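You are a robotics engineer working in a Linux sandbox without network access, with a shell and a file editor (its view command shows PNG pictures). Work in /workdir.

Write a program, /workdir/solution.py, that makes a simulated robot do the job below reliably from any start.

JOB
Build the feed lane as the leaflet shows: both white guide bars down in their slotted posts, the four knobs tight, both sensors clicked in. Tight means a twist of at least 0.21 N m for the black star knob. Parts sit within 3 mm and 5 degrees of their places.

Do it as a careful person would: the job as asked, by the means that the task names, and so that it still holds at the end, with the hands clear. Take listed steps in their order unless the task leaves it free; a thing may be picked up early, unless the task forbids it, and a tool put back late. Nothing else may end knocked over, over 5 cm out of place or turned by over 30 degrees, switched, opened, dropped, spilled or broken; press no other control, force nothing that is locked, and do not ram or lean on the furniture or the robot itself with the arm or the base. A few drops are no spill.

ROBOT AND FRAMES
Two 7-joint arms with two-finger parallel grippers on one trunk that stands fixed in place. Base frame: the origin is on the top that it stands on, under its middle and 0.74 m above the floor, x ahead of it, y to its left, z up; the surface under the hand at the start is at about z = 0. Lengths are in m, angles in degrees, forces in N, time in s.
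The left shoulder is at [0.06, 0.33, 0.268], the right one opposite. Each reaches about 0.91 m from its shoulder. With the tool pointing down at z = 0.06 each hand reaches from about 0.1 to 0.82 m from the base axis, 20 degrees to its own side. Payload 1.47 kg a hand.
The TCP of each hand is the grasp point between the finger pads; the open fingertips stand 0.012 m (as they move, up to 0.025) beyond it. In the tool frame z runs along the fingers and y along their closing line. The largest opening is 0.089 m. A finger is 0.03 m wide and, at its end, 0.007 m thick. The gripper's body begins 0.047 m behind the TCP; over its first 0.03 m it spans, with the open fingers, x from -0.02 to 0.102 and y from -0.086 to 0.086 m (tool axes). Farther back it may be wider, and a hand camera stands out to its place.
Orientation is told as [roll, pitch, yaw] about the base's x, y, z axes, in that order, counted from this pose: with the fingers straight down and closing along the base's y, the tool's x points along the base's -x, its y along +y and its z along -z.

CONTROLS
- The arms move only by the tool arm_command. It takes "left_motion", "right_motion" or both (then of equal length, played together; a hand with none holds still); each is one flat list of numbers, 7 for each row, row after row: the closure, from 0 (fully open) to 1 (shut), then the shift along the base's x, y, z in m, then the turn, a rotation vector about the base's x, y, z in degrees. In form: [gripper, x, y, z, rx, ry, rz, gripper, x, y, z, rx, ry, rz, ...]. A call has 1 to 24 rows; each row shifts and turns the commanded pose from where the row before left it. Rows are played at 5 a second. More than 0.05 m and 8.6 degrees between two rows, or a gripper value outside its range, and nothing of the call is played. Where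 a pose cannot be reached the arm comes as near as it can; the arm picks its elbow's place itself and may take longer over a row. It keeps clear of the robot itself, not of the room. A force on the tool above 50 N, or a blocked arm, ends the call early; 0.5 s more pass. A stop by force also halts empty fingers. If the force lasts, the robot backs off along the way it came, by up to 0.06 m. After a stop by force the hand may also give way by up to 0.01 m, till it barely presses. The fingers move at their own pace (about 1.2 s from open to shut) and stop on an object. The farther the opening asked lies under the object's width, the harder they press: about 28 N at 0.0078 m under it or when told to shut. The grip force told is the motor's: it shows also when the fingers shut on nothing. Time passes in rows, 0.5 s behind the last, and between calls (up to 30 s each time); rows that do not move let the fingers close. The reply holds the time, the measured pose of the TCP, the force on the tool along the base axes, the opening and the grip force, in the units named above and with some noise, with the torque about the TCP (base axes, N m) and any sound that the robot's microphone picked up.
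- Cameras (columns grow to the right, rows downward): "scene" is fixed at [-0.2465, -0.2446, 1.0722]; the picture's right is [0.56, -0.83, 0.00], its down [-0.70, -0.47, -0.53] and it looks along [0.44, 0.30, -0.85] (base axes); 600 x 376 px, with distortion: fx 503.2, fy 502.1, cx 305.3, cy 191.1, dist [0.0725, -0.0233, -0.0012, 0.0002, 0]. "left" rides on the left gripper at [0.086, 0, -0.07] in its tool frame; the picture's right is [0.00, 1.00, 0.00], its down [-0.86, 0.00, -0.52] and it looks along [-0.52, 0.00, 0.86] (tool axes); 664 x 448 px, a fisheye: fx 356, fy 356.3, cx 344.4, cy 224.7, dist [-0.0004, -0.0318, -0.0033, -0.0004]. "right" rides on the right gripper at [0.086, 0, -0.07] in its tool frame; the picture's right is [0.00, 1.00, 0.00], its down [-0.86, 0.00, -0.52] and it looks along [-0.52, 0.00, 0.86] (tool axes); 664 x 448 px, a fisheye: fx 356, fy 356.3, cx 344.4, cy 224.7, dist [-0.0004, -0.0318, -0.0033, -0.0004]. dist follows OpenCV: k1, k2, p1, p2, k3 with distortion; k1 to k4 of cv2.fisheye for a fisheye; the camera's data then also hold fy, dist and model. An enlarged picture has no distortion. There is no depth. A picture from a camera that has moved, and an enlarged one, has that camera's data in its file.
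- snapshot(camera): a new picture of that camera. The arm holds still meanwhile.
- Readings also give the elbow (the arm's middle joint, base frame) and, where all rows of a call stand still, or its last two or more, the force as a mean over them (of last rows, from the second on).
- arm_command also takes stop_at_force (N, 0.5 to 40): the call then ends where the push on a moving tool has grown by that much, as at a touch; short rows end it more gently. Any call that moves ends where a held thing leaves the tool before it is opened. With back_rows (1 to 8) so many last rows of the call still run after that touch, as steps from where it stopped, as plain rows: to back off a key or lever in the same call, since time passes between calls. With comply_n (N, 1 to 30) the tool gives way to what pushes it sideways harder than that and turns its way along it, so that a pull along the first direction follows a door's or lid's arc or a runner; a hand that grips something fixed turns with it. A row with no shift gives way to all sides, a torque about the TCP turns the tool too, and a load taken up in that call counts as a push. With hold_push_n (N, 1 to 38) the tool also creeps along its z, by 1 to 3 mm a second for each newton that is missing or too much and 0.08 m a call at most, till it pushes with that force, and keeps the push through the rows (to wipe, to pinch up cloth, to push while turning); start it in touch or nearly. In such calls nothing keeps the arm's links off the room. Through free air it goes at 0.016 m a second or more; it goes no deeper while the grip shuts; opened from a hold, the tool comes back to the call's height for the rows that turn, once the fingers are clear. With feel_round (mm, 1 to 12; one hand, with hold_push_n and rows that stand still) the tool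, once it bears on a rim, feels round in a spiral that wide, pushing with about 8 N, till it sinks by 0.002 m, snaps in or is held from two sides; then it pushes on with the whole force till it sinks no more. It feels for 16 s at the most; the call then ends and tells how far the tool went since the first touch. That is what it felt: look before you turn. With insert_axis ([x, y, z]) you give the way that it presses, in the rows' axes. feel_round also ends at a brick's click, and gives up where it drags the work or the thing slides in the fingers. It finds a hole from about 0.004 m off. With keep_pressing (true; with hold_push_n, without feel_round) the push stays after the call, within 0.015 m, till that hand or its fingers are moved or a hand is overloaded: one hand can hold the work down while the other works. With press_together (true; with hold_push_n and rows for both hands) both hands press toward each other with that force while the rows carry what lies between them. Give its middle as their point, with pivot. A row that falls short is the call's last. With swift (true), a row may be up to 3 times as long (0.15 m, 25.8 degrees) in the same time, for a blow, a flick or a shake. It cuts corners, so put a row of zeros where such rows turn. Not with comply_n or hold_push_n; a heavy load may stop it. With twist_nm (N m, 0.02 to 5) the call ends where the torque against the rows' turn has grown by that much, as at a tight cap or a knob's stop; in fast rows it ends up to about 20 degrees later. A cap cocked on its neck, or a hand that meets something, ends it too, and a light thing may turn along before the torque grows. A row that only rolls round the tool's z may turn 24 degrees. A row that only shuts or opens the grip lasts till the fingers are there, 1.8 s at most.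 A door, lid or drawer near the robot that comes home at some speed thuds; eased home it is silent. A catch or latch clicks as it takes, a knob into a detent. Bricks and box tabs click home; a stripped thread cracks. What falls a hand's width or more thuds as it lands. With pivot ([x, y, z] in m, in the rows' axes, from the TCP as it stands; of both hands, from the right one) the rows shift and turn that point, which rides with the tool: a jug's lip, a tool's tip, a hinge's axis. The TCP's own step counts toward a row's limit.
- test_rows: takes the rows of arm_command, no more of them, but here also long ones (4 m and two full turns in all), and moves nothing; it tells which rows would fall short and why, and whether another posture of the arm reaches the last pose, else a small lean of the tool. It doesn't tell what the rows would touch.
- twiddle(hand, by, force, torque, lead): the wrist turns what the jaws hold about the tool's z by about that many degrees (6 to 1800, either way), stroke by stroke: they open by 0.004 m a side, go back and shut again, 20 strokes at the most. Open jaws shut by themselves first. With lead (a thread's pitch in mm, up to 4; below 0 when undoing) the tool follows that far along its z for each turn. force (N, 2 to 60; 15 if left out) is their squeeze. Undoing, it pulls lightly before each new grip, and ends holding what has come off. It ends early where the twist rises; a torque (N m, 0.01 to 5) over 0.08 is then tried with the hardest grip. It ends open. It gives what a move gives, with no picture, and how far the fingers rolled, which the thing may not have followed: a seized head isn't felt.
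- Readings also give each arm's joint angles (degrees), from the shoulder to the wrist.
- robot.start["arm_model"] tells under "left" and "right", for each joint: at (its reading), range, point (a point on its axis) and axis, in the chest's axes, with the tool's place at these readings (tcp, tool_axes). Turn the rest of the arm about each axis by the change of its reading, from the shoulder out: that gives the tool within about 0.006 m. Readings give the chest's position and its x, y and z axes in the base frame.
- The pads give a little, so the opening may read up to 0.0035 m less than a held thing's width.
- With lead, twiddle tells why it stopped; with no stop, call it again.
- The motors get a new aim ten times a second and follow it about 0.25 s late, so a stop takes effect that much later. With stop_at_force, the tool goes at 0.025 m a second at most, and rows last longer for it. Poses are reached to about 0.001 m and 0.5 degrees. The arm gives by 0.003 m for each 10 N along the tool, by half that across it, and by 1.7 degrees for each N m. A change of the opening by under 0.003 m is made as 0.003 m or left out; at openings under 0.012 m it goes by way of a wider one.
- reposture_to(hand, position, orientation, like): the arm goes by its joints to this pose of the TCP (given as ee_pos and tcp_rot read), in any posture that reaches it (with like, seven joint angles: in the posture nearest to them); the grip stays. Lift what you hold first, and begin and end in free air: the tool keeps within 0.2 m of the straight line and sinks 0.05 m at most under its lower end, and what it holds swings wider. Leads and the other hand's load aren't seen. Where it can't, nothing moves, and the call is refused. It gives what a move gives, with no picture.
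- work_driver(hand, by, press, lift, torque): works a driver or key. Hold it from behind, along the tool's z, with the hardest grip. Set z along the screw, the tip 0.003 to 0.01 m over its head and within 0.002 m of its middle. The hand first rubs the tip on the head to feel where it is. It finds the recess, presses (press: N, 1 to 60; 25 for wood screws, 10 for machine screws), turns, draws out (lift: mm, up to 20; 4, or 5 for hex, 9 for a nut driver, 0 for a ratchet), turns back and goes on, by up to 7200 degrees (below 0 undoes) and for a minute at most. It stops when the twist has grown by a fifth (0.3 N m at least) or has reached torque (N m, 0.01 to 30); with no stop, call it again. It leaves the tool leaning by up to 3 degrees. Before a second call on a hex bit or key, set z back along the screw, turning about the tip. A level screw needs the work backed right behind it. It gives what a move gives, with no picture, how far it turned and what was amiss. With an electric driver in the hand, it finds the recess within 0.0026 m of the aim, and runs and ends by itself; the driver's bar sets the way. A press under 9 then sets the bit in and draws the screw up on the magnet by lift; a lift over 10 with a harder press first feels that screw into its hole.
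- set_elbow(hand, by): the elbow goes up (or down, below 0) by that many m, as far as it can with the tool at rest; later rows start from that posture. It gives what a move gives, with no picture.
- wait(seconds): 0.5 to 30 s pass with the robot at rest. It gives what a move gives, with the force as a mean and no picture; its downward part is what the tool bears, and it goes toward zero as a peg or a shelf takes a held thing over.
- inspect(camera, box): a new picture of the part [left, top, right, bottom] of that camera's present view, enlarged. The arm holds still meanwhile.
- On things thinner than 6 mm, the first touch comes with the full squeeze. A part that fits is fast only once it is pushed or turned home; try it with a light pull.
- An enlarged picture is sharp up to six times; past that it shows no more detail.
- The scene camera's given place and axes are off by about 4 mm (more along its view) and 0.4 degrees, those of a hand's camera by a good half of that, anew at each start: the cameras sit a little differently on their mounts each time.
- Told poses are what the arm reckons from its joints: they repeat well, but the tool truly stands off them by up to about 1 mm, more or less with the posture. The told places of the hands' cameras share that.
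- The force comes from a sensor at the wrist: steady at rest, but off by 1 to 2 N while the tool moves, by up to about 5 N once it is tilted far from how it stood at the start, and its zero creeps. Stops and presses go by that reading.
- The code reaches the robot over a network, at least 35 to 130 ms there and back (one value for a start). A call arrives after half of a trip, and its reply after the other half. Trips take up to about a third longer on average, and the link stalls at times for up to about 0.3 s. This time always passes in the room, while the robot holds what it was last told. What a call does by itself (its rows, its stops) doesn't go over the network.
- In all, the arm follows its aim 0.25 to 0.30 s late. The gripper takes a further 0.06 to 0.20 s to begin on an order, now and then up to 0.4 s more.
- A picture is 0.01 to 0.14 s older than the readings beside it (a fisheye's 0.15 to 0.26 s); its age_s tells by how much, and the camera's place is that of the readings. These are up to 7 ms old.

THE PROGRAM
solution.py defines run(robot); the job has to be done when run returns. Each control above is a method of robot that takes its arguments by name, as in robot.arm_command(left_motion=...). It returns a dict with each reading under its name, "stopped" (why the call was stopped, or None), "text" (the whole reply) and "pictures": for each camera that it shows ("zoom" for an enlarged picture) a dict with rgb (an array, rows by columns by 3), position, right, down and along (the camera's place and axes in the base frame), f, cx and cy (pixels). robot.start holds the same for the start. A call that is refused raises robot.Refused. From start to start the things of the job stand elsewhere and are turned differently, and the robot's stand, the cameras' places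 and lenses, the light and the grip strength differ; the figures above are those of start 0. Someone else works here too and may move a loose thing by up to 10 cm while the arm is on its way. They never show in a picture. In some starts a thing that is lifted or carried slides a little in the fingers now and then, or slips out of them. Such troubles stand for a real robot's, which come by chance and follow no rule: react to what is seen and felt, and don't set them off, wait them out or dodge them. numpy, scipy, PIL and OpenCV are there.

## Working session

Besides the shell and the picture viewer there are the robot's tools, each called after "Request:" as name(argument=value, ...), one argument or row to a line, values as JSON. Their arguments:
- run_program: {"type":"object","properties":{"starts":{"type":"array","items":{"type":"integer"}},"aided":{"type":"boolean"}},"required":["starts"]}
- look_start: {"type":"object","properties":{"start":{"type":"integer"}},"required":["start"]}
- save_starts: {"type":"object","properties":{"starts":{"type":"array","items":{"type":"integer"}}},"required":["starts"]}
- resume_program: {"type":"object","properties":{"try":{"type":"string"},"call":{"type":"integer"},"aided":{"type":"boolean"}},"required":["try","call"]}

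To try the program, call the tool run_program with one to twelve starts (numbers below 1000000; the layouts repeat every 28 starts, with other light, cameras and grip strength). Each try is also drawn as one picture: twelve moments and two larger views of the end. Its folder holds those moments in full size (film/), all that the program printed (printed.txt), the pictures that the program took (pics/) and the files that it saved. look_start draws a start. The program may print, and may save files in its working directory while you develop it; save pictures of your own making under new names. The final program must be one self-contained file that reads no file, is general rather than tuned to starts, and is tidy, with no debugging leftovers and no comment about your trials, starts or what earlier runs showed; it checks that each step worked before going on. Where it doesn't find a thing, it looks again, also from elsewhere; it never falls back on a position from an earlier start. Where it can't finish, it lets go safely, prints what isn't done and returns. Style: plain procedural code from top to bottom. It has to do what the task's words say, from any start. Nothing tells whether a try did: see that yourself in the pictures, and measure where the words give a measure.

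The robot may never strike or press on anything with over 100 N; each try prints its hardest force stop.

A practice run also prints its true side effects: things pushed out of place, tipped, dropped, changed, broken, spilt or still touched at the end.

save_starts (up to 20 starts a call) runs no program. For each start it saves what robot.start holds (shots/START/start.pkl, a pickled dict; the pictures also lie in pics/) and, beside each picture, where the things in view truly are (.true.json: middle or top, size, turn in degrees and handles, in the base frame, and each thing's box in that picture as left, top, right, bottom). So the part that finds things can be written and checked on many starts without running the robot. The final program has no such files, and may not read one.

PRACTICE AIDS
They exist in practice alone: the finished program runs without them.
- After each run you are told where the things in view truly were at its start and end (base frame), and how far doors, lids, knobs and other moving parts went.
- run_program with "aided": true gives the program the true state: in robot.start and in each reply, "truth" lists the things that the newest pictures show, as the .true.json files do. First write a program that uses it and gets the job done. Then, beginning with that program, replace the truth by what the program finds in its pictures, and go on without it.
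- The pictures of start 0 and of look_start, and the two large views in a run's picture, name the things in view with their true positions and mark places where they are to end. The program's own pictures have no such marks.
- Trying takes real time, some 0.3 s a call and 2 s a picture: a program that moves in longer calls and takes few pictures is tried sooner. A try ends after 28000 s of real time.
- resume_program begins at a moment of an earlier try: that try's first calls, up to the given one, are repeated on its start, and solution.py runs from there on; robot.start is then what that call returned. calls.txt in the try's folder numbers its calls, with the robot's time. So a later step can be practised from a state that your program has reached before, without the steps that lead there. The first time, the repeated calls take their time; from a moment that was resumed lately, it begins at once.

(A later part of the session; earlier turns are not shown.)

```bash
cd /workdir && cat src/e_see.py src/f_find.py
```

```text
# ------------------------------------------------------------------ pictures

def camera_pose(hand, data):
    """The camera's pose; its place is reckoned from the TCP, so that seeing and moving share one frame."""
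    T = np.eye(4)
    T[:3] = np.array([data["right"], data["down"], data["along"], carry(tcp(hand), cell.camera_place[hand])]).T
    return T @ cell.mount[hand]


def read_picture(hand, data):
    """A hand camera's picture, with the camera's corrected pose and what of the robot is in the way."""
    gap = finger_gap(hand)
    return SimpleNamespace(
        hand=hand, rgb=np.asarray(data["rgb"], np.float32), pose=camera_pose(hand, data), tool=tcp(hand),
        f=np.array([data["f"], data.get("fy", data["f"])]), middle=np.array([data["cx"], data["cy"]]),
        fisheye=data.get("dist"), spheres=np.vstack([cell.mast] + [present_spheres(h, False)[0] for h in HANDS]),
        fingers=[(FINGER, tcp(hand) @ pose((0, side * (gap / 2 + 0.006), tip_reach(gap) - 0.029))) for side in (-1, 1)],
        slopes=None, colours=None)


def snapshot(hand):
    return read_picture(hand, cell.robot.snapshot(camera=hand)["pictures"][hand])


def lens_at(hand, tool):
    """The hand's camera as it would stand with the tool at that pose."""
    lens = cell.lens[hand]
    return SimpleNamespace(**{**vars(lens), "pose": tool @ inv(lens.tool) @ lens.pose})


def enlargement(hand, points):
    """An enlarged picture that covers the points."""
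    height, width = cell.lens[hand].rgb.shape[:2]
    pixels = np.clip(project(lens_at(hand, tcp(hand)), points), 0, (width, height))
    size = np.clip(np.ptp(pixels, axis=0).max() + 20, 120, height)
    corner = np.clip((pixels.min(axis=0) + pixels.max(axis=0) - size) / 2, 0, (width - size, height - size))
    box = [int(v) for v in (*corner, *(corner + size))]
    return read_picture(hand, cell.robot.inspect(camera=hand, box=box)["pictures"]["zoom"])


def project(picture, points):
    local = (np.asarray(points) - picture.pose[:3, 3]) @ picture.pose[:3, :3]
    if picture.fisheye is None:
        return local[..., :2] / np.maximum(local[..., 2:], 1e-3) * picture.f + picture.middle
    off = norm(local[..., :2], axis=-1, keepdims=True) + 1e-12
    angle = np.arctan2(off, local[..., 2:])
    bent = np.where(angle < 1.2, angle * np.polyval([*picture.fisheye[::-1], 1], angle ** 2), 9)
    return local[..., :2] / off * bent * picture.f + picture.middle


def sample(image, pixels):
    """The image at pixels (rows x columns x 2); zero outside it."""
    return cv2.remap(image, np.clip(pixels, -9, 9999).astype(np.float32), None, cv2.INTER_LINEAR)


def behind_solid(points, eye, planes):
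    """Which points a convex solid hides from the eye."""
    here, there = points @ planes[:, :3].T - planes[:, 3], planes[:, :3] @ eye - planes[:, 3]
    crossing = here / np.where(here == there, 1e-12, here - there)
    enter = np.where(here > 0, np.where(there > 0, 9, crossing), 0).max(axis=1)
    return enter < np.where((here <= 0) & (there > 0), crossing, 1).min(axis=1)


def behind_spheres(points, eye, spheres):
    spheres = spheres[norm(spheres[:, :3] - eye, axis=1) > spheres[:, 3] + 0.014]
    rays, toward = points - eye, spheres[:, :3] - eye
    along = np.clip(unit(rays) @ toward.T, 0, norm(rays, axis=1, keepdims=True))
    return ((toward ** 2).sum(axis=1) - 2 * along * (unit(rays) @ toward.T) + along ** 2 < spheres[:, 3] ** 2).any(axis=1)


def hidden(points, eye, things):
    """Which points the things, each a (shape, pose), hide from the eye."""
    mask = np.zeros(len(points), bool)
    for form, T in things:
        near = norm(np.cross(unit(points - eye), T[:3, 3] - eye), axis=1) < form.span
        for planes in form.solids if near.any() else ():
            mask[near] |= behind_solid(carry(inv(T), points[near]), carry(inv(T), eye), planes)
    return mask


def visible_edges(picture, form, T, things):
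    """Places and steps, in the shape's frame, of the edge samples that the picture can show."""
    eye = picture.pose[:3, 3]
    points, steps, radii = form.edges[:, :3], form.edges[:, 3:6], form.edges[:, 6:7]
    points = points + radii * unit(np.cross(steps, carry(inv(T), eye) - points))
    pixels = project(picture, carry(T, points))
    keep = ((pixels > 4) & (pixels < np.array(picture.rgb.shape[1::-1]) - 5)).all(axis=1)
    placed = carry(T, points[keep])
    keep[keep] = ~(behind_spheres(placed, eye, picture.spheres) |
                   hidden(placed, eye, [(form, T), *things, *picture.fingers]))
    return points[keep], steps[keep]


def edge_candidates(picture, pixels, normals, reach):
    """Offsets (pixels) and strengths of the clearest brightness or colour steps across each sample."""
    if picture.slopes is None:
        smooth = cv2.GaussianBlur(picture.rgb, (0, 0), 1.0)
        picture.slopes = [cv2.Sobel(smooth, -1, *d, scale=1 / 8) for d in ((1, 0), (0, 1))] + [smooth.mean(axis=2)]
    offsets = np.arange(-reach, reach + 1.0)
    gx, gy, level = (sample(image, pixels[:, None] + offsets[:, None] * normals[:, None]) for image in picture.slopes)
    nx, ny = normals[:, None, None, 0], normals[:, None, None, 1]
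    across, along = norm(gx * nx + gy * ny, axis=2), norm(gy * nx - gx * ny, axis=2)
    before, here, after = across[:, :-2], across[:, 1:-1], across[:, 2:]
    contrast = (np.maximum(across - along - 0.5, 0) / (level + 25))[:, 1:-1] * (here > before) * (here >= after)
    where = offsets[1:-1] + np.clip((before - after) / np.minimum(2 * (before - 2 * here + after), -1e-6), -1, 1)
    best = np.argsort(-contrast, axis=1)[:, :4]
    contrast = np.take_along_axis(contrast, best, axis=1)
    return np.take_along_axis(where, best, axis=1), contrast / (contrast + 0.03)


def measure(form, pictures, place, values, spread, reach, things):
    """For each visible edge sample: how it moves with the values, where steps lie near it (both
    in m), their strengths, the sample's weight and the size of a pixel there."""
    rows = []
    for picture in pictures:
        T = place(values)
        points, steps = visible_edges(picture, form, T, things)
        if not len(points):
            continue
        pixels = project(picture, carry(T, points))
        tangents = project(picture, carry(T, points + steps)) - pixels
        normals = unit(tangents) @ [[0, 1], [-1, 0]]
        grain = norm(carry(T, points) - picture.pose[:3, 3], axis=1) / picture.f[0]
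        moves = [((project(picture, carry(place(values + d), points)) - pixels) * normals).sum(axis=1)
                 for d in 0.01 * np.diag(spread)]
        where, strength = edge_candidates(picture, pixels, normals, int(min(reach / np.median(grain), 70)) + 4)
        rows.append((100 * np.transpose(moves) * grain[:, None], where * grain[:, None], strength,
                     np.minimum(norm(tangents, axis=1) / 5, 1), grain))
    return [np.concatenate(column) for column in zip(*rows)]


def fit_edges(form, pictures, place, spread, reach, things=(), starts=24):
    """Fits values, expected near zero within `spread`, so that the shape at place(values)
    lies on the edges in the pictures. Also tells what share of its visible edges is borne out (edges that alone
    fix a value count more), that share among the edges that fix each value, and how doubtful each value remains."""
    spread = np.array(spread, float)
    values, support = np.zeros(len(spread)), 0.0
    for reach, starts in ((reach, starts), (reach / 4, 1), (0.0005, 1)):
        seen = measure(form, pictures, place, values, spread, reach, things)
        if not seen or seen[3].sum() < 4:
            return values, 0.0, 0 * spread, spread
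        moves, where, strength, weight, grain = seen
        finest = np.maximum(0.7 * grain, 0.00015)
        trust = weight * min(0.3, 60 / weight.sum())
        guesses = cell.rng.normal(size=(starts, len(spread))) * (np.arange(starts) > 0)[:, None]
        for widths in np.geomspace(reach / 4 / (1 + 2 * (np.arange(starts) % 3)), 0.0001, 10):
            width = np.maximum(widths[:, None], finest)[..., None]
            misses = where - (guesses @ moves.T)[..., None]
            match = strength * np.exp(-0.5 * (misses / width) ** 2)
            share = match / (match.sum(axis=2, keepdims=True) + 0.25) * trust[:, None] / width ** 2
            stiffness = (moves.T * share.sum(axis=2)[:, None]) @ moves + np.eye(len(spread))
            pull = (share * misses).sum(axis=2) @ moves - guesses - values / spread
            guesses = guesses + np.linalg.solve(stiffness, pull[..., None])[..., 0]
        full = (moves.T * trust / finest ** 2) @ moves + np.eye(len(spread))
        leverage = weight * ((moves @ inv(full)) * moves).sum(axis=1) / finest ** 2
        supports = match.max(axis=2) @ (weight / weight.sum() + leverage / leverage.sum()) / 2
        best = np.argmax(supports - 0.002 * ((guesses + values / spread) ** 2).sum(axis=1))
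        values, support = values + guesses[best] * spread, supports[best]
    fixing = moves.T ** 2 * trust / finest ** 2
    shares = (fixing @ match[best].max(axis=1) + 1) / (fixing.sum(axis=1) + 1)
    return values, support, shares, spread * np.sqrt(np.diag(inv(stiffness[best])))


# ------------------------------------------------------------------ finding things

BOX_CORNERS = np.array([(x, y, z) for z in (-1, 1) for x, y in CORNERS])
TOP_VIEW = 520      # pixels across a picture that is redrawn as seen straight down, 45 degrees to each side


def to_top_view(eye, points):
    rays = np.asarray(points) - eye
    return (rays[..., :2] / np.maximum(-rays[..., 2:], 0.005) + 1) * TOP_VIEW / 2


def paint(mask, pixels, value):
    cv2.fillConvexPoly(mask, cv2.convexHull(np.round(16 * np.clip(pixels, -9999, 9999)).astype(np.int32)), value, shift=4)


def colour_maps(picture):
    """The picture redrawn as seen straight down: where each colour is, judged against the brown
    of the bench, and where the robot leaves the view free."""
    eye = picture.pose[:3, 3]
    slopes = np.arange(TOP_VIEW) * 2 / TOP_VIEW - 1
    ground = eye + eye[2] * np.dstack([*np.meshgrid(slopes, slopes), np.full((TOP_VIEW, TOP_VIEW), -1)])
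    pixels = project(picture, ground)
    free = (sample(np.ones(picture.rgb.shape[:2], np.float32), pixels) > 0.99).astype(np.uint8)
    for *middle, radius in picture.spheres:
        if norm(middle - eye) > radius + 0.014 and middle[2] < eye[2] - radius:
            paint(free, to_top_view(eye, middle + 1.1 * radius * BALL), 0)
    for form, T in picture.fingers:
        paint(free, to_top_view(eye, carry(T, BOX_CORNERS * form.half)), 0)
    free &= ((ground[..., :2] > cell.bench[0] - 0.03) & (ground[..., :2] < cell.bench[1] + 0.02)).all(axis=2)
    red, green, blue = np.log(sample(cv2.GaussianBlur(picture.rgb, (0, 0), 0.6), pixels) + 4).transpose(2, 0, 1)
    tones = np.dstack([red - blue, green - (red + blue) / 2, (red + green + blue) / 3])
    brown = tones[(free > 0) & (np.abs(tones[..., 0] - 0.5) < 0.4) & (np.abs(tones[..., 1]) < 0.15)]
    if len(brown) < 2000:
        return {}, free
    brown = brown[brown[:, 0] > np.percentile(brown[:, 0], 80) - 0.14]
    warm, green, light = (tones - np.median(brown, axis=0)).transpose(2, 0, 1)
    grey = (warm > -0.8) & (warm < -0.15) & (np.abs(green) < 0.2)
    brass = (warm > 0.3) & (green > 0.15)
    pale = (warm > -0.8) & (np.abs(green) < 0.2) & (light > 0) & (warm < -0.15 + 0.2 * np.maximum(light - 0.4, 0))
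    return {"green": (green > 0.3) & (warm < 0.2), "blue": (warm < -0.9) & (green < 0.3), "red": (warm > 0.5) & (green < -0.3),
            "orange": (warm > 0.75) & (green > -0.3) & ~brass, "brass": brass, "grey": grey, "light": pale,
            "dark": grey & (light < 0.3) | brass}, free


BALL = unit(np.vstack([BOX_CORNERS, np.eye(3), -np.eye(3)]).astype(float))


def fallen(kind, T):
    """Whether a thing at pose T has to be stood up before it can be fitted."""
    return bool(SHAPES[kind].falls) and T[2, 2] < 0.9


def outline_points(kind, T):
    """Points that span a thing, and points that span the piece of it which is sure to show its colour."""
    if kind == "sensor":
        cap = [(*p, z) for p in circle(0, 0, 0.0105)[::3] for z in (0.002, 0.027)]
        return carry(T, cap + [(*p, -0.027) for p in circle(0, 0, 0.0105)[::3]]), carry(T, cap)
    if kind == "knob":
        steps = ((0.0155, 0), (0.0155, 0.011), (0.01, -0.012))[:3 if fallen(kind, T) else 2]
        points = carry(T, [(*p, z) for radius, z in steps for p in circle(0, 0, radius)[::3]])
        return points, points
    corners = carry(T, BOX_CORNERS * SHAPES[kind].half)
    corners[:, 2] = np.maximum(corners[:, 2], 0)
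    return corners, corners[np.argsort(corners[:, 2])[4:]] if kind in ("post", "bar") else corners


def match_outline(kind, T, eye, evidence, window):
    """Slides a thing's outline, as seen at pose T, over a window of the evidence (1 for its colour,
    -1 for another, 0 for unknown); gives the best score and pose."""
    whole, sure = (to_top_view(eye, p) for p in outline_points(kind, T))
    corner = np.floor(whole.min(axis=0)) - 5
    masks = np.zeros((2, *(np.ceil(whole.max(axis=0)) + 6 - corner).astype(int)[::-1]), np.uint8)
    paint(masks[0], whole - corner, 1)
    paint(masks[1], sure - corner, 1)
    ring = cv2.dilate(masks[0], np.ones((9, 9), np.uint8)) - masks[0]
    template = (masks[1] / max(masks[1].sum(), 1) - ring / ring.sum()).astype(np.float32) / 2
    size = tuple(int(v) for v in np.array(template.shape[::-1]) + 2 * window)
    patch = cv2.warpAffine(evidence, np.c_[np.eye(2), window - corner], size)
    _, score, _, at = cv2.minMaxLoc(cv2.matchTemplate(patch, template, cv2.TM_CCORR))
    return score, nudged(T, (*((np.array(at) - window) * 2 / TOP_VIEW * (eye[2] - outline_points(kind, T)[1][:, 2].mean())), 0))


def over_plate(point):
    return (np.abs(carry(inv(cell.plate), point)[:2]) < PLATE.half[:2]).all()


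def suggestions(picture, kind, things):
    """For each patch of the right colour that no known thing explains: poses worth a closer test."""
    if picture.colours is None:
        picture.colours = colour_maps(picture)
    form, eye, (colours, free) = SHAPES[kind], picture.pose[:3, 3], picture.colours
    if not colours:
        return
    free, bare = free.copy(), free.copy()
    for known, T in things:
        outline = to_top_view(eye, np.maximum(carry(T, BOX_CORNERS * (known.half + 0.002)), (-9, -9, 0)))
        paint(bare, outline, 0)
        if form.colour in ("dark", "grey") or known.colour not in ("dark", "grey"):
            paint(free, outline, 0)
    evidence = np.where(colours[form.colour], free, -1.0 * free).astype(np.float32)
    count, _, boxes, middles = cv2.connectedComponentsWithStats(
        cv2.morphologyEx((evidence > 0).astype(np.uint8), cv2.MORPH_OPEN, np.ones((3, 3), np.uint8)))
    for box, middle in zip(boxes[1:], middles[1:]):
        found = []
        for rest in form.rests + form.falls * (kind in cell.lost):
            sure = outline_points(kind, rest)[1]
            ray = np.array([*(middle * 2 / TOP_VIEW - 1), -1])
            spot = eye + (eye[2] - sure[:, 2].mean()) * ray
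            area = cv2.contourArea(cv2.convexHull(to_top_view(eye, sure - sure.mean(axis=0) + spot).astype(np.float32)))
            on_plate = kind != "plate" and over_plate(spot)
            if box[4] < 0.3 * area or on_plate and kind not in cell.lost:
                continue
            spot -= on_plate * ray * (BAR_TOP if kind == "bridge" else PLATE_TOP)
            span, sectors, step = (1, 1, 1) if form.spins and abs(rest[2, 2]) > 0.9 else YAW_SEARCH.get(kind, (180, 1, 4))
            window = int(min(max(box[2:4]) / 3 + 6, 60))
            for sector in np.arange(0, span, step).reshape(sectors, -1):
                turned = [flat(yaw=yaw) @ rest for yaw in sector]
                tries = [match_outline(kind, nudged(T, spot - outline_points(kind, T)[1].mean(axis=0)), eye, evidence, window)
                         for T in turned]
                score, T = match_outline(kind, max(tries, key=lambda t: t[0])[1], eye, evidence, 6)
                if kind == "sensor" or kind == "knob" and fallen(kind, T):      # its metal end tells which way it lies
                    points, metal = (HUB, colours["brass"]) if kind == "knob" else (STEM, colours["grey"] | colours["light"])
                    score += 0.3 * sample(np.where(metal, bare, -0.5 * bare), to_top_view(eye, carry(T, points))[None]).mean()
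                found.append((score, T))
        found = [(score, T) for score, T in found if score > 0.45]
        if found:
            yield found


STEM = np.array([(0, y, z) for y in np.linspace(-0.006, 0.006, 5) for z in np.linspace(-0.025, -0.006, 8)])
HUB = np.array([(*p, -0.0095) for p in circle(0, 0, 0.0075)])
YAW_SEARCH = {"post": (360, 4, 6), "sensor": (360, 24, 15), "knob": (360, 12, 15), "block": (180, 1, 6)}


def refit(form, T, pictures, things, spread=(0.003, 0.003, 0.0005, 0.2, 0.2, 3), starts=24, frame=None):
    """The pose near T at which the shape fits the pictures best. The spread of the shifts and turns
    counts along the axes of `frame`; if there is none, along the base's axes through T."""
    frame = pose(T[:3, 3]) if frame is None else frame
    reach = 2.5 * (max(spread[:3]) + np.radians(max(spread[3:])) * min(form.span, 0.05) / 2)
    spread, fits = [*spread, 8][:7 if form.spins and len(form.spins) > 1 else 6], []
    for spin in form.spins or (0,):
        def place(v):
            return frame @ pose(v[:3], v[3:6]) @ inv(frame) @ T @ flat(yaw=spin + v[6:].sum())

        values, support, shares, doubt = fit_edges(form, pictures, place, spread, reach, things, starts)
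        fits.append(SimpleNamespace(pose=place(values), support=support, shares=shares, doubt=doubt))
    fit = max(fits, key=lambda f: f.support)
    if form.spins:
        fit.pose[:3, :3] = Rotation.align_vectors([fit.pose[:3, 2]], [T[:3, 2]])[0].as_matrix() @ T[:3, :3]
    return fit


def aim_camera(hand, point, distance, yaws):
    """Brings the hand's camera to where it sees the point from above; tells whether it could."""
    outward = (point - cell.arms[hand].points[0]) * (1, 1, 0)
    side = np.cross((0, 0, 1), unit(outward)) * (1 if norm(outward) < 0.4 else -1)
    boxes, routes = [(T, half + TRAVEL_ROOM) for T, half in travel_boxes()], []
    for slant, yaw in product((0, 15, 30), yaws):
        T = pose(point, slant * side) @ flat(yaw=yaw) @ DOWN @ pose((0.2 * distance - 0.086, 0, 0.07 - distance))
        route = plan_route(hand, SimpleNamespace(poses=[T], tool=T, gap=finger_gap(hand), boxes=boxes))
        if route:
            middles, radii, owner = body_spheres(hand, route.way[:1], HOUSING)
            body = np.vstack([np.c_[middles[0], radii][owner < 7], other_spheres(hand, movable=True)])
            if not behind_spheres(point + 0.03 * BOX_CORNERS[:4], lens_at(hand, T).pose[:3, 3], body).any():
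                routes.append(route)
                if route.cost < 1:
                    break
    for route in sorted((route for route in routes if route.cost < 5), key=lambda route: route.cost)[:2]:
        try:
            go_to(route, beads(point, route.move.tool[:3, 3], 0.07))
        except Trouble:
            continue
        play(hand, still(hand))
        return True
    return False


def yaws_near(yaw):
    return yaw + np.array([0, 40, -40, 80, -80, 130, -130, 180])


def present_yaw(hand):
    return yaw_of(tcp(hand) @ DOWN)


def hands_by_nearness(point):
    return sorted(HANDS, key=lambda hand: norm(point - cell.arms[hand].points[0]))


def view_from_above(point, distance):
    for hand in hands_by_nearness(point):
        if aim_camera(hand, point, distance, yaws_near(present_yaw(hand))):
            return snapshot(hand)
    return None


def box(low, high):
    return pose(np.add(low, high) / 2), np.subtract(high, low) / 2


def find_plate():
    """Finds the base plate, and from it the bench, the walls and the leaflet's stand."""
    for x, y in ((0.27, 0.0), (0.3, 0.15), (0.3, -0.15), (0.2, 0.0), (0.35, 0.3), (0.35, -0.3)):
        picture = view_from_above(np.array([x, y, 0]), 0.5)
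        for found in suggestions(picture, "plate", []) if picture else ():
            fit = refit(PLATE, max(found, key=lambda f: f[0])[1], [picture], [], (0.004, 0.004, 0.002, 0.3, 0.3, 2), 60)
            if fit.support > 0.25:
                set_plate(fit.pose)
                return
    raise Trouble("the base plate was not found")


def set_plate(T):
    x, y = T[:2, 3]
    cell.plate = flat(x, y, 0, np.degrees(np.arctan(T[1, 0] / T[0, 0])))
    cell.bench = np.array([(x - 0.37, y - 0.65), (x + 0.43, y + 0.65)])
    cell.wall_x, cell.wall_y = x + 0.445, y - 0.695
    cell.leaflet = pose((x + 0.227, y, 0), (0, 29.5, 0)) @ pose((0.07, 0, 0.158))
    cell.fixed = [(cell.leaflet, LEAFLET.half), (raised(cell.plate, PLATE_TOP / 2), PLATE.half * (1, 1, 0.5))]
    cell.fixed += [(cell.plate @ pose((*c, STUD_TOP / 2)), np.array([0.004, 0.004, STUD_TOP / 2])) for c in STUDS]


def solve_mount(pictures):
    """How the camera truly sits on its mount, and where the plate is, from pictures of the plate
    that were taken with the hand turned different ways."""
    def expected(values, picture):
        return picture.pose @ inv(pose(values[:3], values[3:6])) @ inv(picture.pose) @ \
            nudged(cell.plate, (*values[6:8], 0), (0, 0, values[8]))

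    def misfit(values):
        errors = [values[:3] / 0.003, values[3:6] / 0.25]
        for picture, T in fits:
            below, E = picture.pose[:3, 3] * (1, 1, 0), expected(values, picture)
            errors += [(carry(E @ inv(T), below) - below) / 0.0003, turn_between(T, E) / 0.06]
        return np.concatenate(errors)

    values = np.zeros(9)
    for spread, tries in ((0.003, 80), (0.001, 30)):
        fits = [refit(PLATE, expected(values, p), [p], [], [spread] * 3 + [100 * spread] * 3, tries) for p in pictures]
        fits = [(p, fit.pose) for p, fit in zip(pictures, fits) if fit.support > max(0.4, 0.8 * max(f.support for f in fits))]
        values = least_squares(misfit, values, loss="soft_l1", x_scale=[0.001] * 3 + [0.1] * 3 + [0.001, 0.001, 0.1]).x
    return pose(values[:3], values[3:6]), nudged(cell.plate, (*values[6:8], 0), (0, 0, values[8])), len(fits)
```

```bash
cd /workdir && cat src/g_parts.py; sed -n 1,180p src/h_plan.py
```

```text
# ------------------------------------------------------------------ keeping track of the parts

COUNTS = {"bar": 2, "strip": 2, "bridge": 2, "block": 1, "holder": 1, "post": 4, "sensor": 2, "knob": 4}
# The least colour score and edge support at which a thing counts as seen.
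BELIEF = {"bar": (0.55, 0.55), "strip": (0.6, 0.55), "bridge": (0.5, 0.5), "block": (0.5, 0.45),
          "holder": (0.6, 0.46), "post": (0.5, 0.38), "sensor": (0.65, 0.1), "knob": (0.72, 0.25)}
LAYER = 0.16        # nothing on the bench but the leaflet is higher


def held_by(part):
    return next((hand for hand in HANDS if cell.held[hand] is part), None)


def place_of(part):
    return tcp(held_by(part)) @ part.grip if held_by(part) else part.pose


def known_things(*without):
    return [(PLATE, cell.plate), (LEAFLET, cell.leaflet)] + \
        [(SHAPES[part.kind], place_of(part)) for part in cell.parts if not any(part is w for w in without)]


def obstacles(without=None):
    return cell.fixed + [(part.pose, SHAPES[part.kind].half) for part in cell.parts
                         if part is not without and not held_by(part)]


def travel_boxes():
    return [cell.fixed[0], box((-0.3, -2, 0), (1, 2, LAYER))]


def corners_of(kind, T):
    return carry(T, BOX_CORNERS * SHAPES[kind].half)


def filling(kind):
    """Spheres that fill a thing, in its own frame."""
    half = SHAPES[kind].half
    radius = half.min()
    steps = [np.linspace(radius - h, h - radius, int(np.ceil((h - radius) / radius)) + 1) for h in half]
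    points = np.stack(np.meshgrid(*steps), axis=-1).reshape(-1, 3)
    return np.c_[points, np.full(len(points), radius)]


def load_spheres(kind, grip):
    spheres = filling(kind)
    return np.c_[carry(grip, spheres[:, :3]), spheres[:, 3]]


def present_gripper(hand):
    part = cell.held[hand]
    return hand_spheres(finger_gap(hand), load_spheres(part.kind, part.grip) if part else None)


def room_for(kind, T, boxes):
    """The gap between a thing at pose T and the nearest of the boxes."""
    spheres = filling(kind)
    return (box_gaps(carry(T, spheres[:, :3]), boxes) - spheres[:, 3]).min()


def loose(kind=None):
    return [part for part in cell.parts if part.seat is None and not held_by(part) and kind in (None, part.kind)]


def forget(part):
    """Drops a part from what is known; the next search begins where it was."""
    cell.lost[part.kind], cell.lost_at = place_of(part), place_of(part)[:2, 3] - cell.plate[:2, 3]
    cell.parts = [p for p in cell.parts if p is not part]
    cell.held = {hand: None if held is part else held for hand, held in cell.held.items()}


def rest_spread(kind, T, slack):
    """How far a resting thing's pose may be from the expected one; what has fallen on the plate may lie askew."""
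    lift, tilt = (0.004, 4) if over_plate(T[:3, 3]) else (0.0008, 1.5) if fallen(kind, T) else (0.0005, 0.2)
    return slack, slack, lift, tilt, tilt, 1 + 30 * slack / SHAPES[kind].span


def candidates(picture, kind, closer=None):
    """The things of one kind that the picture shows and that are not known yet."""
    form, things = SHAPES[kind], known_things()
    slack = 0.002 + 0.003 * picture.pose[2, 3]
    for found in suggestions(picture, kind, things):
        best, fits = max(score for score, _ in found), []
        for score, T in found:
            if score > max(best - 0.3 if kind == "sensor" else best - 0.2, BELIEF[kind][0]):
                fit = refit(form, seated_in_holder(kind, T, picture), [closer or picture], things, rest_spread(kind, T, slack), 12)
                fit.score = score
                boxes = [(p.pose, SHAPES[p.kind].half) for p in loose() if (kind, p.kind) != ("sensor", "holder")]
                most_doubt, most_overlap = (0.002, 0.008) if over_plate(T[:3, 3]) else (0.0012, 0.004)
                if fit.support > BELIEF[kind][1] and max(fit.doubt[:2]) < most_doubt and \
                        room_for(kind, fit.pose, boxes + cell.fixed) > -most_overlap:
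                    fits.append(fit)
        if fits:
            fit = max(fits, key=lambda fit: fit.support + 0.5 * fit.score)
            fit.pose = as_toppled(kind, fit.pose)
            yield fit


def as_toppled(kind, T):
    """Of the poses in which a fallen post or block looks the same, the one with its top away from where it was lost."""
    if kind == "knob" or not fallen(kind, T):
        return T
    away = T[:3, 3] - carry(cell.lost[kind], (0, 0, -0.05))
    return max((T @ pose(turn=(turn, 0, 0)) for turn in range(0, 360, 180 if kind == "post" else 90)),
               key=lambda A: A[:2, 2] @ away[:2])


def seated_in_holder(kind, T, picture):
    """A sensor that stands in the holder is higher than on the bench, so nearer to the camera."""
    for holder in loose("holder") if kind == "sensor" and T[2, 2] > 0.9 else ():
        if room_for(kind, T, [(holder.pose, SHAPES["holder"].half)]) < -0.013:
            toward = picture.pose[:3, 3] - carry(T, (0, 0, 0.02))
            return nudged(T, toward / toward[2] * 0.005)
    return T


def notice(picture):
    """Adds the things that are new in the picture."""
    for kind in COUNTS:
        for fit in candidates(picture, kind):
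            log("new", kind, fit.pose[:3, 3], fit.score, fit.support)  # dbg
            doubtful = kind == "sensor" or kind in cell.lost and (SHAPES[kind].falls or over_plate(fit.pose[:3, 3]))
            cell.parts.append(SimpleNamespace(kind=kind, pose=fit.pose, seat=None, fast=False, sure=not doubtful))


def make_sure(part):
    """Looks straight down on a part whose way of lying a far view does not tell."""
    def middle(T):
        return outline_points(part.kind, T)[1].mean(axis=0)

    picture = view_from_above(middle(part.pose), 0.3)
    forget(part)
    if picture:
        around = max(SHAPES[part.kind].span, 0.05) * BOX_CORNERS[:4] * (1, 1, 0)
        for fit in candidates(picture, part.kind, enlargement(picture.hand, middle(part.pose) + around)):
            if norm((middle(fit.pose) - middle(part.pose))[:2]) < 0.05:
                log("sure", part.kind, fit.pose[:3, 3], fit.pose[:3, 2], fit.score, fit.support)  # dbg
                cell.parts.append(SimpleNamespace(kind=part.kind, pose=fit.pose, seat=None, fast=False, sure=True))
        notice(picture)


def missing():
    return [kind for kind, count in COUNTS.items() if sum(part.kind == kind for part in cell.parts) < count]


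def survey(wanted, everywhere=True):
    """Looks where a thing was lost, then over the whole bench, then again from other places,
    until all things of the wanted kinds are known."""
    first = [(0.18, 0.15), (0.25, 0.42), (0.05, 0.42), (-0.12, 0.42), (-0.12, 0.15),
             (-0.12, -0.15), (0.18, -0.15), (0.25, -0.42), (0.05, -0.42), (-0.12, -0.42)]
    further = [(x, side * y) for side in (1, -1) for y in (0.0, 0.28, 0.55) for x in (0.3, 0.12, -0.03, -0.2)]
    views = [] if cell.lost_at is None else [(*cell.lost_at, 0.4)] + [(*(cell.lost_at + 0.08 * c), 0.34) for c in CORNERS]
    views += [(*p, 0.48) for p in first if everywhere] + [(*p, 0.34) for p in further if everywhere]
    for view in views + [None]:
        for part in loose():
            if not part.sure and part.kind in wanted and not (view and set(missing()) & set(wanted)):
                make_sure(part)
        if not view or not set(missing()) & set(wanted):
            break
        picture = view_from_above(carry(cell.plate, (*view[:2], 0)), view[2])
        if picture:
            keep([picture], "survey", "plate", cell.plate)  # dbg
            notice(picture)
    cell.lost, cell.lost_at = {kind: T for kind, T in cell.lost.items() if kind in missing()}, None


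def calibrate():
    """Finds how each hand's camera sits on its mount by looking at the plate from several sides."""
    for hand, side in zip(HANDS, (1, -1)):
        pictures = []
        for y, yaw in ((0.13, -70), (0.13, 70), (0.0, 0), (-0.13, 0)):
            point = carry(cell.plate, (0, side * y, PLATE_TOP))
            if aim_camera(hand, point, 0.33, yaws_near(yaw)[:5]):
                around = np.vstack([BOX_CORNERS[:4] * (0.085, 0.08, 0), BOX_CORNERS[4:] * (0.055, 0.04, 0.13)])
                pictures.append(enlargement(hand, point + around))
        cell.mount[hand], plate, used = solve_mount(pictures)
        log("mount", hand, cell.mount[hand][:3, 3] * 1000, plate[:3, 3], used)  # dbg
        if used < 2:
            raise Trouble(f"the {hand} camera could not be calibrated")
        set_plate(plate)


# ------------------------------------------------------------------ planning grasps

ORDER = ("strip", "block", "post", "bar", "bridge", "knob", "sensor")
CLEAR_HEIGHT = LAYER + 0.03
ALL_ROUND = range(0, 360, 30)
SYMMETRIES = {"post": (0,), "knob": ALL_ROUND, "sensor": ALL_ROUND}
# Ways to hold a part for fitting: its kind, the turns about its z at which the fingers close on it, its width there,
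# the tool's tilts, where the fingertips go (along the tool's x, and up), and a cost.
GRIPS = [("strip", (0, 180), 0.018, (0, 15, -15), (0.04, -0.002), 0),
         ("block", (90, 270), 0.0216, (0, 15, -15), (0, 0.013), 0),
         ("post", (0, 180), 0.034, (0, 15, -15, 30, -30), (0, 0.022), 0),
         ("post", (90, 270), 0.04, (15, -15, 30, -30), (0, 0.022), 2),      # a tilted pad spans the slot
         ("bar", (0, 180), 0.0216, (0, 15, -15), (0, 0.013), 0),
         ("bridge", (90, 270), 0.044, (0, 15, -15), (0, -0.004), 0),
         ("knob", ALL_ROUND, 0.03, (0,), (0, -0.004), 0),
         ("sensor", ALL_ROUND, 0.021, (0, 45, -45, 55, -55), (0, 0.005), 0)]


def seats(kind):
    """Where the parts of a kind belong, in the plate's frame."""
    middle = POCKET_FLOOR + SHAPES[kind].half[2]
    post_top = POCKET_FLOOR + 2 * SHAPES["post"].half[2]
    bridge_top = post_top + 2 * SHAPES["bridge"].half[2]
    return {"strip": [flat(x, 0, middle, 90) for x in (-0.02, 0.02)],
            "block": [flat(0, -0.165, middle, 90)],
            "post": [flat(x, y, middle, -90 * np.sign(y)) for x, y in CORNERS * (0.052, 0.159)],
            "bar": [flat(x, 0, PLATE_TOP + SHAPES["bar"].half[2], 90) for x in (0.052, -0.052)],
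            "bridge": [flat(0, y, (post_top + bridge_top) / 2, 90) for y in (-0.166, 0.166)],
            "knob": [flat(x, y, bridge_top + SHAPES["knob"].half[2]) for x, y in STUDS],
            "sensor": [flat(0, y, bridge_top + 0.003) for y in (-0.166, 0.166)]}[kind]


def tilted_tool(tips, tilt, width):
    """The tool with its fingertips at a point, closing along y and tilted about that line."""
    return pose(tips, (0, tilt, 0)) @ DOWN @ pose((0, 0, -tip_reach(width)))


def seat_grasps(kind):
    """Ways to hold a part while it is fitted, as poses of the tool in the part's frame."""
    found = []
    for _, turns, width, tilts, (along, height), cost in (grip for grip in GRIPS if grip[0] == kind):
        for tilt, turn in product(tilts, turns):
            if kind == "sensor":        # the pads stay off the flange
                tips = (0, 0, height - 0.001 * bool(tilt) + 0.0077 * abs(np.tan(np.radians(tilt))))
            else:                       # the pads' lower corner stays at one height
                tips = (-along, 0, height + 0.0135 * abs(np.sin(np.radians(tilt))))
            found.append(SimpleNamespace(tool=flat(yaw=turn) @ tilted_tool(tips, tilt, width), width=width, cost=cost))
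    return found


def bench_grasps(part):
    """Ways to hold a thing, however it rests, for moving it about the bench."""
    half, found = SHAPES[part.kind].half, []
    round_about_z = SHAPES[part.kind].spins and abs(part.pose[2, 2]) > 0.9
    for T in [part.pose @ flat(yaw=turn) for turn in (range(0, 180, 30) if round_about_z else (0,))]:
        top = T[2, 3] + np.abs(T[2, :3]) @ half
        height = max(top - 0.03, max(2 * T[2, 3] - top, 0) + 0.0025)
        for axis in (1,) if round_about_z else range(3):
            width = 2 * half[axis]
            if width > 0.07 or abs(T[2, axis]) > 0.3 or (part.kind, axis) == ("post", 0) and abs(T[2, 2]) > 0.9:
                continue
            heading = np.degrees(np.arctan2(T[1, axis], T[0, axis]))
            holds = list(product(range(-60, 61, 15), (0, 0.007, -0.007), (height,)))
            if part.kind == "strip":        # only an end of it may stand clear of the plate
                holds += product((0, 15, -15), (0.11, -0.11), (height, top - 0.0065))
            if part.kind == "post" and fallen(part.kind, T):        # a steep tilt is possible only near its ends
                holds += product((30, -30, 45, -45, 60, -60), (0.025, -0.025), (height,))
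            for turn, (tilt, aside, level) in product((90, -90), holds):
                lean = np.sin(np.radians(tilt))
                tips = (aside - 0.008 * lean, 0, level + 0.0135 * abs(lean))
                tool = inv(part.pose) @ flat(*T[:2, 3], 0, heading + turn) @ tilted_tool(tips, tilt, width)
                if (box_gaps(carry(tool, HOUSING[:, :3]), [(pose(), half)]) - HOUSING[:, 3]).min() > 0.004:
                    found.append(SimpleNamespace(tool=tool, width=width, cost=100 * (abs(aside) + level - height) + 20 * width))
    return found


def slant_of(T):
    return np.degrees(np.arccos(np.clip(-T[2, 2], -1, 1)))


def backed(T, distance):
    return T @ pose((0, 0, -distance))


def cleared(T, spheres):
    """T raised until the spheres, given in its frame, are over everything on the bench."""
    return raised(T, max(CLEAR_HEIGHT - (carry(T, spheres[:, :3])[:, 2] - spheres[:, 3]).min(), 0.002))


def hand_room(poses, gripper, boxes):
    """The least gap that the hand keeps on its way through the poses; it may skim the bench."""
    steps = [poses[0]] + [T for A, B in zip(poses, poses[1:]) for T in between(A, B, 0.012, 5)]
    middles, radii = np.array([carry(T, gripper[:, :3]) for T in steps]), gripper[:, 3]
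    columns = np.vstack([cell.mast] + [arm.spheres[arm.links == 0] for arm in cell.arms.values()])
    return min((box_gaps(middles, boxes) - radii).min(), 10 * (middles[..., 2] - radii).min(),
               sphere_gap(middles, guarded(gripper), columns[:, :3], columns[:, 3]).min() - SELF_ROOM)


def setbacks(hand, move):
    """How often this move has gone wrong before."""
    differences = [apart(T, move.tool) for failed, T in cell.setbacks if failed == hand]
    return sum(distance < 0.03 and angle < 20 for distance, angle in differences)


def strain(hand, move):
    """Grows as a move comes too near to the shoulder or to the end of the arm's reach, and with each setback."""
    distances = wrist_reach(hand, move)
    return np.inf if distances.max() > 0.72 else \
        30 * max(distances.max() - 0.6, 0.25 - distances.min(), 0) + distances.mean() + 4 * setbacks(hand, move)


def near_boxes(part, T):
    return [(B, half) for B, half in obstacles(part) if box_gaps(T[None, :3, 3], [(B, half + (0, 0, 1))])[0] < 0.4]


def lookout(start, points):
    """The nearest pose, level with `start`, from which the hand's camera has the points in view."""
    poses = [nudged(start, unit(start[:3, 0] * (1, 1, 0)) * shift) for shift in np.arange(0, 0.11, 0.015)]
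    return next((T for T in poses if project(lens_at(HANDS[0], T), points)[:, 1].min() > 20), poses[-1])


def pick_move(part, grasp, T):
    """How the hand looks at a part at pose T, comes to it and leaves with it; None if it has no room."""
    tool = T @ grasp.tool
    if slant_of(tool) > 62:
        return None
    load, boxes = load_spheres(part.kind, inv(grasp.tool)), near_boxes(part, tool)
    spares = (0.018, 0.012, 0.008, 0.005)[:4 if part.kind == "strip" else 3]
    if hand_room([tool], hand_spheres(grasp.width + spares[-1]), boxes) < 0.0015:
        return None
    for spare, back in product(spares, (0.04, 0.11)):
        gripper, out = hand_spheres(grasp.width + spare), backed(tool, back)
        start, loaded = cleared(out, gripper), np.vstack([gripper, load])
        room = hand_room([start, out, tool], gripper, boxes)
        if room < (0.0015 if spare < 0.01 else 0.004):
            continue
        lifts = [raised(tool, 0.01), cleared(tool, loaded)]
        if slant_of(tool) > 5 and hand_room(lifts, loaded, boxes) < 0.001:
            lifts = [lifts[0], raised(out, 0.01), cleared(out, loaded)]
            if hand_room(lifts, load, boxes) < 0.001:
                continue
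        return SimpleNamespace(poses=[lookout(start, corners_of(part.kind, T)), start, out, tool, *lifts], tool=tool,
                               gap=grasp.width + spare, grasp=grasp, boxes=boxes, routes={},
                               cost=grasp.cost + slant_cost(tool) - 200 * min(room, 0.012) - 50 * spare)
    return None


def place_move(part, grasp, T):
    """How the hand sets a part down at pose T and leaves it; None if it has no room."""
    tool = T @ grasp.tool
    if slant_of(tool) > 62:
        return None
    gripper, boxes = hand_spheres(grasp.width + 0.008), near_boxes(part, tool)
    start = cleared(tool, np.vstack([gripper, load_spheres(part.kind, inv(grasp.tool))]))
    poses = [start, tool, backed(tool, 0.04), cleared(backed(tool, 0.04), gripper)]
    room = hand_room(poses, gripper, boxes)
    return None if room < 0.001 else SimpleNamespace(poses=poses, tool=tool, gap=grasp.width + 0.008, goal=T, boxes=boxes,
                                                     routes={}, cost=slant_cost(tool) - 100 * min(room, 0.012))


def slant_cost(tool):
    return slant_of(tool) / 15 + (slant_of(tool) / 30) ** 2


def route_of(hand, move, near=None):
    if hand not in move.routes:
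        move.routes[hand] = plan_route(hand, move, near)
    return move.routes[hand]


def easiest(options, tries=30):
    """The routes of the option (cost, hand, moves) that is cheapest with the arm's postures counted in, or None."""
    def least_cost(option):
        cost, hand, moves = option
        return cost + sum(getattr(move.routes[hand], "cost", np.inf) for move in moves if hand in move.routes)

    best, least = None, np.inf
    for _ in range(min(tries, len(options))):
```

```bash
cd /workdir && sed -n 181,400p src/h_plan.py
```

```text
        options = sorted(options, key=least_cost)
        _, hand, moves = option = options.pop(0)
        if least_cost(option) >= least - 0.5:
            break
        routes = [route_of(hand, moves[0])]
        routes += [route_of(hand, move, routes[0].way[-1]) for move in moves[1:] if routes[0]]
        if least_cost(option) < least:
            best, least = routes, least_cost(option)
    return best


def picks_of(part, grasps, T):
    """The hands and moves that can take a part from pose T, the easiest first."""
    moves = [move for move in (pick_move(part, grasp, T) for grasp in grasps) if move]
    options = [(move.cost + strain(hand, move), hand, move) for move in moves for hand in HANDS if setbacks(hand, move) < 2]
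    return sorted((option for option in options if np.isfinite(option[0])), key=lambda option: option[0])


def turned_copies(kind, T):
    return [T @ flat(yaw=turn) for turn in SYMMETRIES.get(kind, (0, 180))]


def plan_transfer(part, picks, goals, tries=30):
    """The easiest of the picks after which the same hand can set the part down at one of the goals."""
    options = []
    for cost, hand, pick in picks:
        for place in filter(None, (place_move(part, pick.grasp, goal) for goal in goals)):
            turn = apart(pick.tool, place.tool)[1]
            options.append((cost + place.cost + strain(hand, place) + turn / 200, hand, (pick, place)))
    routes = easiest(options, tries)
    return routes and SimpleNamespace(route=routes[0], goals=goals, cost=sum(route.cost for route in routes))


def plan_fitting(part, T, seat, tries=30):
    return plan_transfer(part, picks_of(part, seat_grasps(part.kind), T), turned_copies(part.kind, seat), tries)


def free_spots(part, target, boxes):
    """Places on the bench that are clear of the boxes, those between the arms and toward the target first."""
    xs, ys = np.arange(0.13, cell.wall_x - 0.14, 0.015), cell.plate[1, 3] + np.arange(-0.54, 0.55, 0.015)
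    points = np.stack(np.meshgrid(xs, ys, [0.005]), axis=-1).reshape(-1, 3)
    room = box_gaps(points, boxes) - np.sort(SHAPES[part.kind].half)[1 - (part.kind == "bar")]
    columns = np.array([(0.03, 0, 0)] + [arm.points[0] * (1, 1, 0) for arm in cell.arms.values()])
    crowding = np.maximum(0.2 - norm(points[:, None] - columns, axis=2).min(axis=1), 0)
    cost = np.abs(points[:, 1] - target[1] / 3) + 0.3 * np.abs(points[:, 0] - 0.3) + 2 * crowding - 5 * np.minimum(room, 0.07)
    chosen = []
    for k in np.argsort(cost):
        if room[k] > 0.02 and all(norm(points[k, :2] - c) > 0.08 for c in chosen):
            chosen.append(points[k, :2])
    return chosen[:10]


def levelled(part):
    """How a part would rest on the bench with the side down that it has down now."""
    up = np.argmax(np.abs(part.pose[2, :3]))
    level = Rotation.align_vectors([np.sign(part.pose[2, up]) * np.array([0, 0, 1])], [part.pose[:3, up]])[0]
    return nudged(part.pose, (0, 0, SHAPES[part.kind].half[up]) - part.pose[:3, 3], level.as_rotvec(degrees=True))


def free_poses(part, target, rests=None, keep_out=()):
    """Poses on free bench in these rests, or else upright and as the part rests now. They keep off the robot's columns."""
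    rests = rests or SHAPES[part.kind].rests[:1] + [levelled(part)] * int(part.pose[2, 2] < 0.9)
    columns = [(pose(arm.points[0] * (1, 1, 0)), np.array([0.07, 0.07, 0.3])) for arm in cell.arms.values()]
    boxes = obstacles(part) + columns + [box((-0.12, -0.055, 0), (0.08, 0.055, 0.3)), *keep_out]
    poses = [flat(*spot, 0, yaw) @ rest for spot in free_spots(part, target, boxes)
             for rest in rests for yaw in (0, 90, 180, 270, 45, 135, 225, 315)]
    return [T for T in poses if room_for(part.kind, T, boxes) > 0.018 and
            (np.abs(corners_of(part.kind, T)[:, :2] - cell.bench.mean(axis=0)) < np.ptp(cell.bench, axis=0) / 2).all()]


def reachable_picks(part, T):
    """Yields a few different picks that can be made of a part that rests, as it does now, at pose T."""
    counts = {}
    for option in picks_of(part, seat_grasps(part.kind) + bench_grasps(part), T)[:160]:
        _, hand, move = option
        sort = hand, T[2, 2] < 0.9 and move.grasp.tool[2, 2] < -0.4
        if counts.get(sort, 0) < 3 and route_of(hand, move):
            counts[sort] = counts.get(sort, 0) + 1 / max(route_of(hand, move).cost - 1, 1)
            yield option


def can_take(part, T):
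    return any(reachable_picks(part, T))


def at_its_turn(planner, part, *arguments):
    """Plans for the time when all the kinds that come before this part are fitted."""
    parts, earlier = cell.parts, ORDER[:ORDER.index(part.kind)]
    cell.parts = [p for p in parts if p.kind not in earlier] + \
        [SimpleNamespace(kind=kind, pose=cell.plate @ T, seat=n) for kind in earlier for n, T in enumerate(seats(kind))]
    plan = planner(part, *arguments)
    cell.parts = parts
    return plan


def plan_relay(part, seat, keep_out):
    """A transfer to a place on the bench from which the part can go to its seat; its cost counts both ways."""
    picks, plans = list(reachable_picks(part, part.pose)), []
    for T in free_poses(part, seat[:3, 3], None, keep_out) if picks else ():
        plan = plan_transfer(part, picks, [T], 10)
        onward = plan and at_its_turn(plan_fitting, part, T, seat, 4)
        if onward:
            plan.cost += onward.cost + (T[2, 2] < 0.9)
            plans.append(plan)
            if min(p.cost for p in plans) < 1 + len(plans):
                break
    return min(plans, key=lambda p: p.cost, default=None)


def plan_righting(part, seat):
    """A transfer that stands a fallen part up, or an upturned knob on its side; failing that, one into the open."""
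    form, picks = SHAPES[part.kind], picks_of(part, seat_grasps(part.kind) + bench_grasps(part), part.pose)
    rests = [(form.rests[0], 0)] + [(form.rests[0] @ pose(turn=(180, 0, 0)), 12)] * (part.kind != "knob")
    if part.pose[2, 2] < -0.9:
        rests = [(form.falls[0] @ flat(yaw=turn), 0) for turn in ALL_ROUND]
    best, least = None, np.inf
    for rest, drawback in rests + [(levelled(part), 20)]:
        if least > drawback + 2:
            suited = sorted(picks, key=lambda option: option[0] + slant_cost(rest @ option[2].grasp.tool))
            plan = plan_transfer(part, suited[:40], free_poses(part, seat[:3, 3], [rest])[:32], 80)
            if plan and plan.cost + drawback < least:
                best, least = plan, plan.cost + drawback
    return best


def slides(part, boxes):
    """Free straight ways for a low part to slide, the most promising first; a strip slides only lengthwise."""
    here, found = room_for(part.kind, part.pose, boxes), []
    lengthwise = [yaw_of(part.pose) + way + skew for way in (0, 180) for skew in (0, 2, -2, 3.5, -3.5)]
    headings = lengthwise if part.kind == "strip" else range(0, 360, 15)
    for length, heading in product((0.03, 0.055, 0.08, 0.1, 0.12, 0.14), headings):
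        shift = length * flat(yaw=heading)[:3, 0]
        rooms = [room_for(part.kind, nudged(part.pose, k * shift), boxes) for k in np.linspace(0.1, 1, 10)]
        if min(rooms) > min(here, 0.004) - 0.001:
            found.append((0.2 * length - min(rooms[-1], 0.04), heading, shift))
    return [option[1:] for option in sorted(found, key=lambda option: option[0])]


def push_starts(part, heading, boxes):
    """Where the shut fingers can stand behind a part to push it that way: a cost, the pose and the gap to the part.
    They push with the flat of a finger or, if need be, their edges; near the bench or, if need be, from over the plate."""
    gripper, steps, body = hand_spheres(0), np.arange(0.18, 0, -0.002), [(part.pose, SHAPES[part.kind].half)]
    inward, found = flat(yaw=heading)[:3, 0], []

    def gaps(T):
        return box_gaps(carry(T, gripper[:, :3]) - steps[:, None, None] * inward, body) - gripper[:, 3]

    manners = [(90, 0.003, 0), (0, 0.003, 2), (90, PLATE_TOP + 0.0025, 3)][:1 if part.kind == "strip" else 3]
    for (side, level, cost), flip, lean, tilt in product(manners, (0, 180), (0, 20, -20, 40, -40), (0, 20, -20, 40, -40, 55, -55)):
        tool = flat(*part.pose[:2, 3], 0, heading + side + flip) @ pose(turn=(lean, 0, 0)) @ pose(turn=(0, tilt, 0)) @ DOWN
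        if slant_of(tool) > 57 or part.kind == "strip" and lean and tilt:       # a corner would steer it aside
            continue
        tool = raised(tool, level - (carry(tool, gripper[:, :3])[:, 2] - gripper[:, 3]).min())
        tool = nudged(tool, -tool[:3, 2] * (1, 1, 0) * (level + 0.009 - tool[2, 3]) / tool[2, 2])
        for aside in 0.004 * np.array([0, 1, -1, 2, -2, 3, -3]):
            T = nudged(tool, aside * np.cross(inward, (0, 0, 1)))
            touch, sphere = next(iter(np.argwhere(gaps(T) < 0)), (0, 0))
            start = min(np.cumprod(gaps(backed(T, back)).min(axis=1) > 0.003).sum() for back in (0, 0.015, 0.03, 0.045)) - 1
            if start < 0 or not 0 < touch - start < 16 or gripper[sphere, 2] < -0.01:
                break
            T = nudged(T, -inward * steps[start])
            if hand_room([T], gripper, boxes) > 0.002:
                found.append((cost + slant_cost(T) + 100 * abs(aside), T, steps[start] - steps[touch]))
                break
    return found


def push_move(tool, shift, boxes):
    """How the shut fingers come down to a pose, go on by a shift and leave; None if they have no room."""
    gripper, out = hand_spheres(0), backed(tool, 0.045)
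    poses = [cleared(out, gripper), out, tool, *(nudged(T, shift) for T in (tool, out, cleared(out, gripper)))]
    return None if hand_room(poses, gripper, boxes) < 0.002 else SimpleNamespace(
        poses=poses, tool=tool, gap=0, boxes=boxes, routes={})


def plan_push(part):
    """A route to push a low part over the bench to where it can be taken, or None."""
    boxes, starts, best, least = near_boxes(part, part.pose), {}, None, np.inf
    low = corners_of(part.kind, part.pose)[:, 2].max() < 0.035
    for tried, (heading, shift) in enumerate(slides(part, boxes) if low else ()):
        if least < 4 + tried / 3:
            break
        if heading not in starts:
            starts[heading] = push_starts(part, heading, boxes)
        moves = [(cost, push_move(T, shift + gap * unit(shift), boxes)) for cost, T, gap in starts[heading]]
        options = [(cost + strain(hand, move), hand, (move,))
                   for cost, move in moves if move for hand in HANDS if not setbacks(hand, move)]
        pick = options and next(reachable_picks(part, nudged(part.pose, shift)), None)
        routes = pick and easiest(options, 60)
        if routes:
            cost = next(c for c, move in moves if move is routes[0].move) / 2 + routes[0].cost + route_of(*pick[1:]).cost
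            if cost < least:
                best, least = routes[0], cost
    return best


def plan_reach(part, height, gap, tilts=(0,), swing=0):
    """A route that takes the TCP down on a fitted part's axis, till the fingertips are at a height over its middle,
    with room to swing that far each way."""
    options = []
    for yaw, tilt in product(range(0, 360, 15), tilts):
        tool = part.pose @ flat(yaw=yaw) @ tilted_tool((0, 0, height + 0.0135 * abs(np.sin(np.radians(tilt)))), tilt, gap)
        tool[:2, 3] = part.pose[:2, 3]
        poses = [cleared(tool, hand_spheres(gap))] + [nudged(tool, turn=(0, 0, k * swing)) for k in (0, 1, -1)]
        move = SimpleNamespace(poses=poses, tool=tool, gap=gap, boxes=near_boxes(part, tool), routes={})
        if hand_room(poses, hand_spheres(gap), move.boxes) > 0.001:
            options += [(strain(hand, move) + slant_cost(tool) + apart(tcp(hand), tool)[0] +
                         apart(tcp(hand), tool)[1] / 200, hand, (move,)) for hand in HANDS]
    routes = easiest(options, 100)
    if not routes:
        cell.setbacks = []
        raise Trouble(f"the {part.kind} cannot be reached on its seat")
    return routes[0]
```

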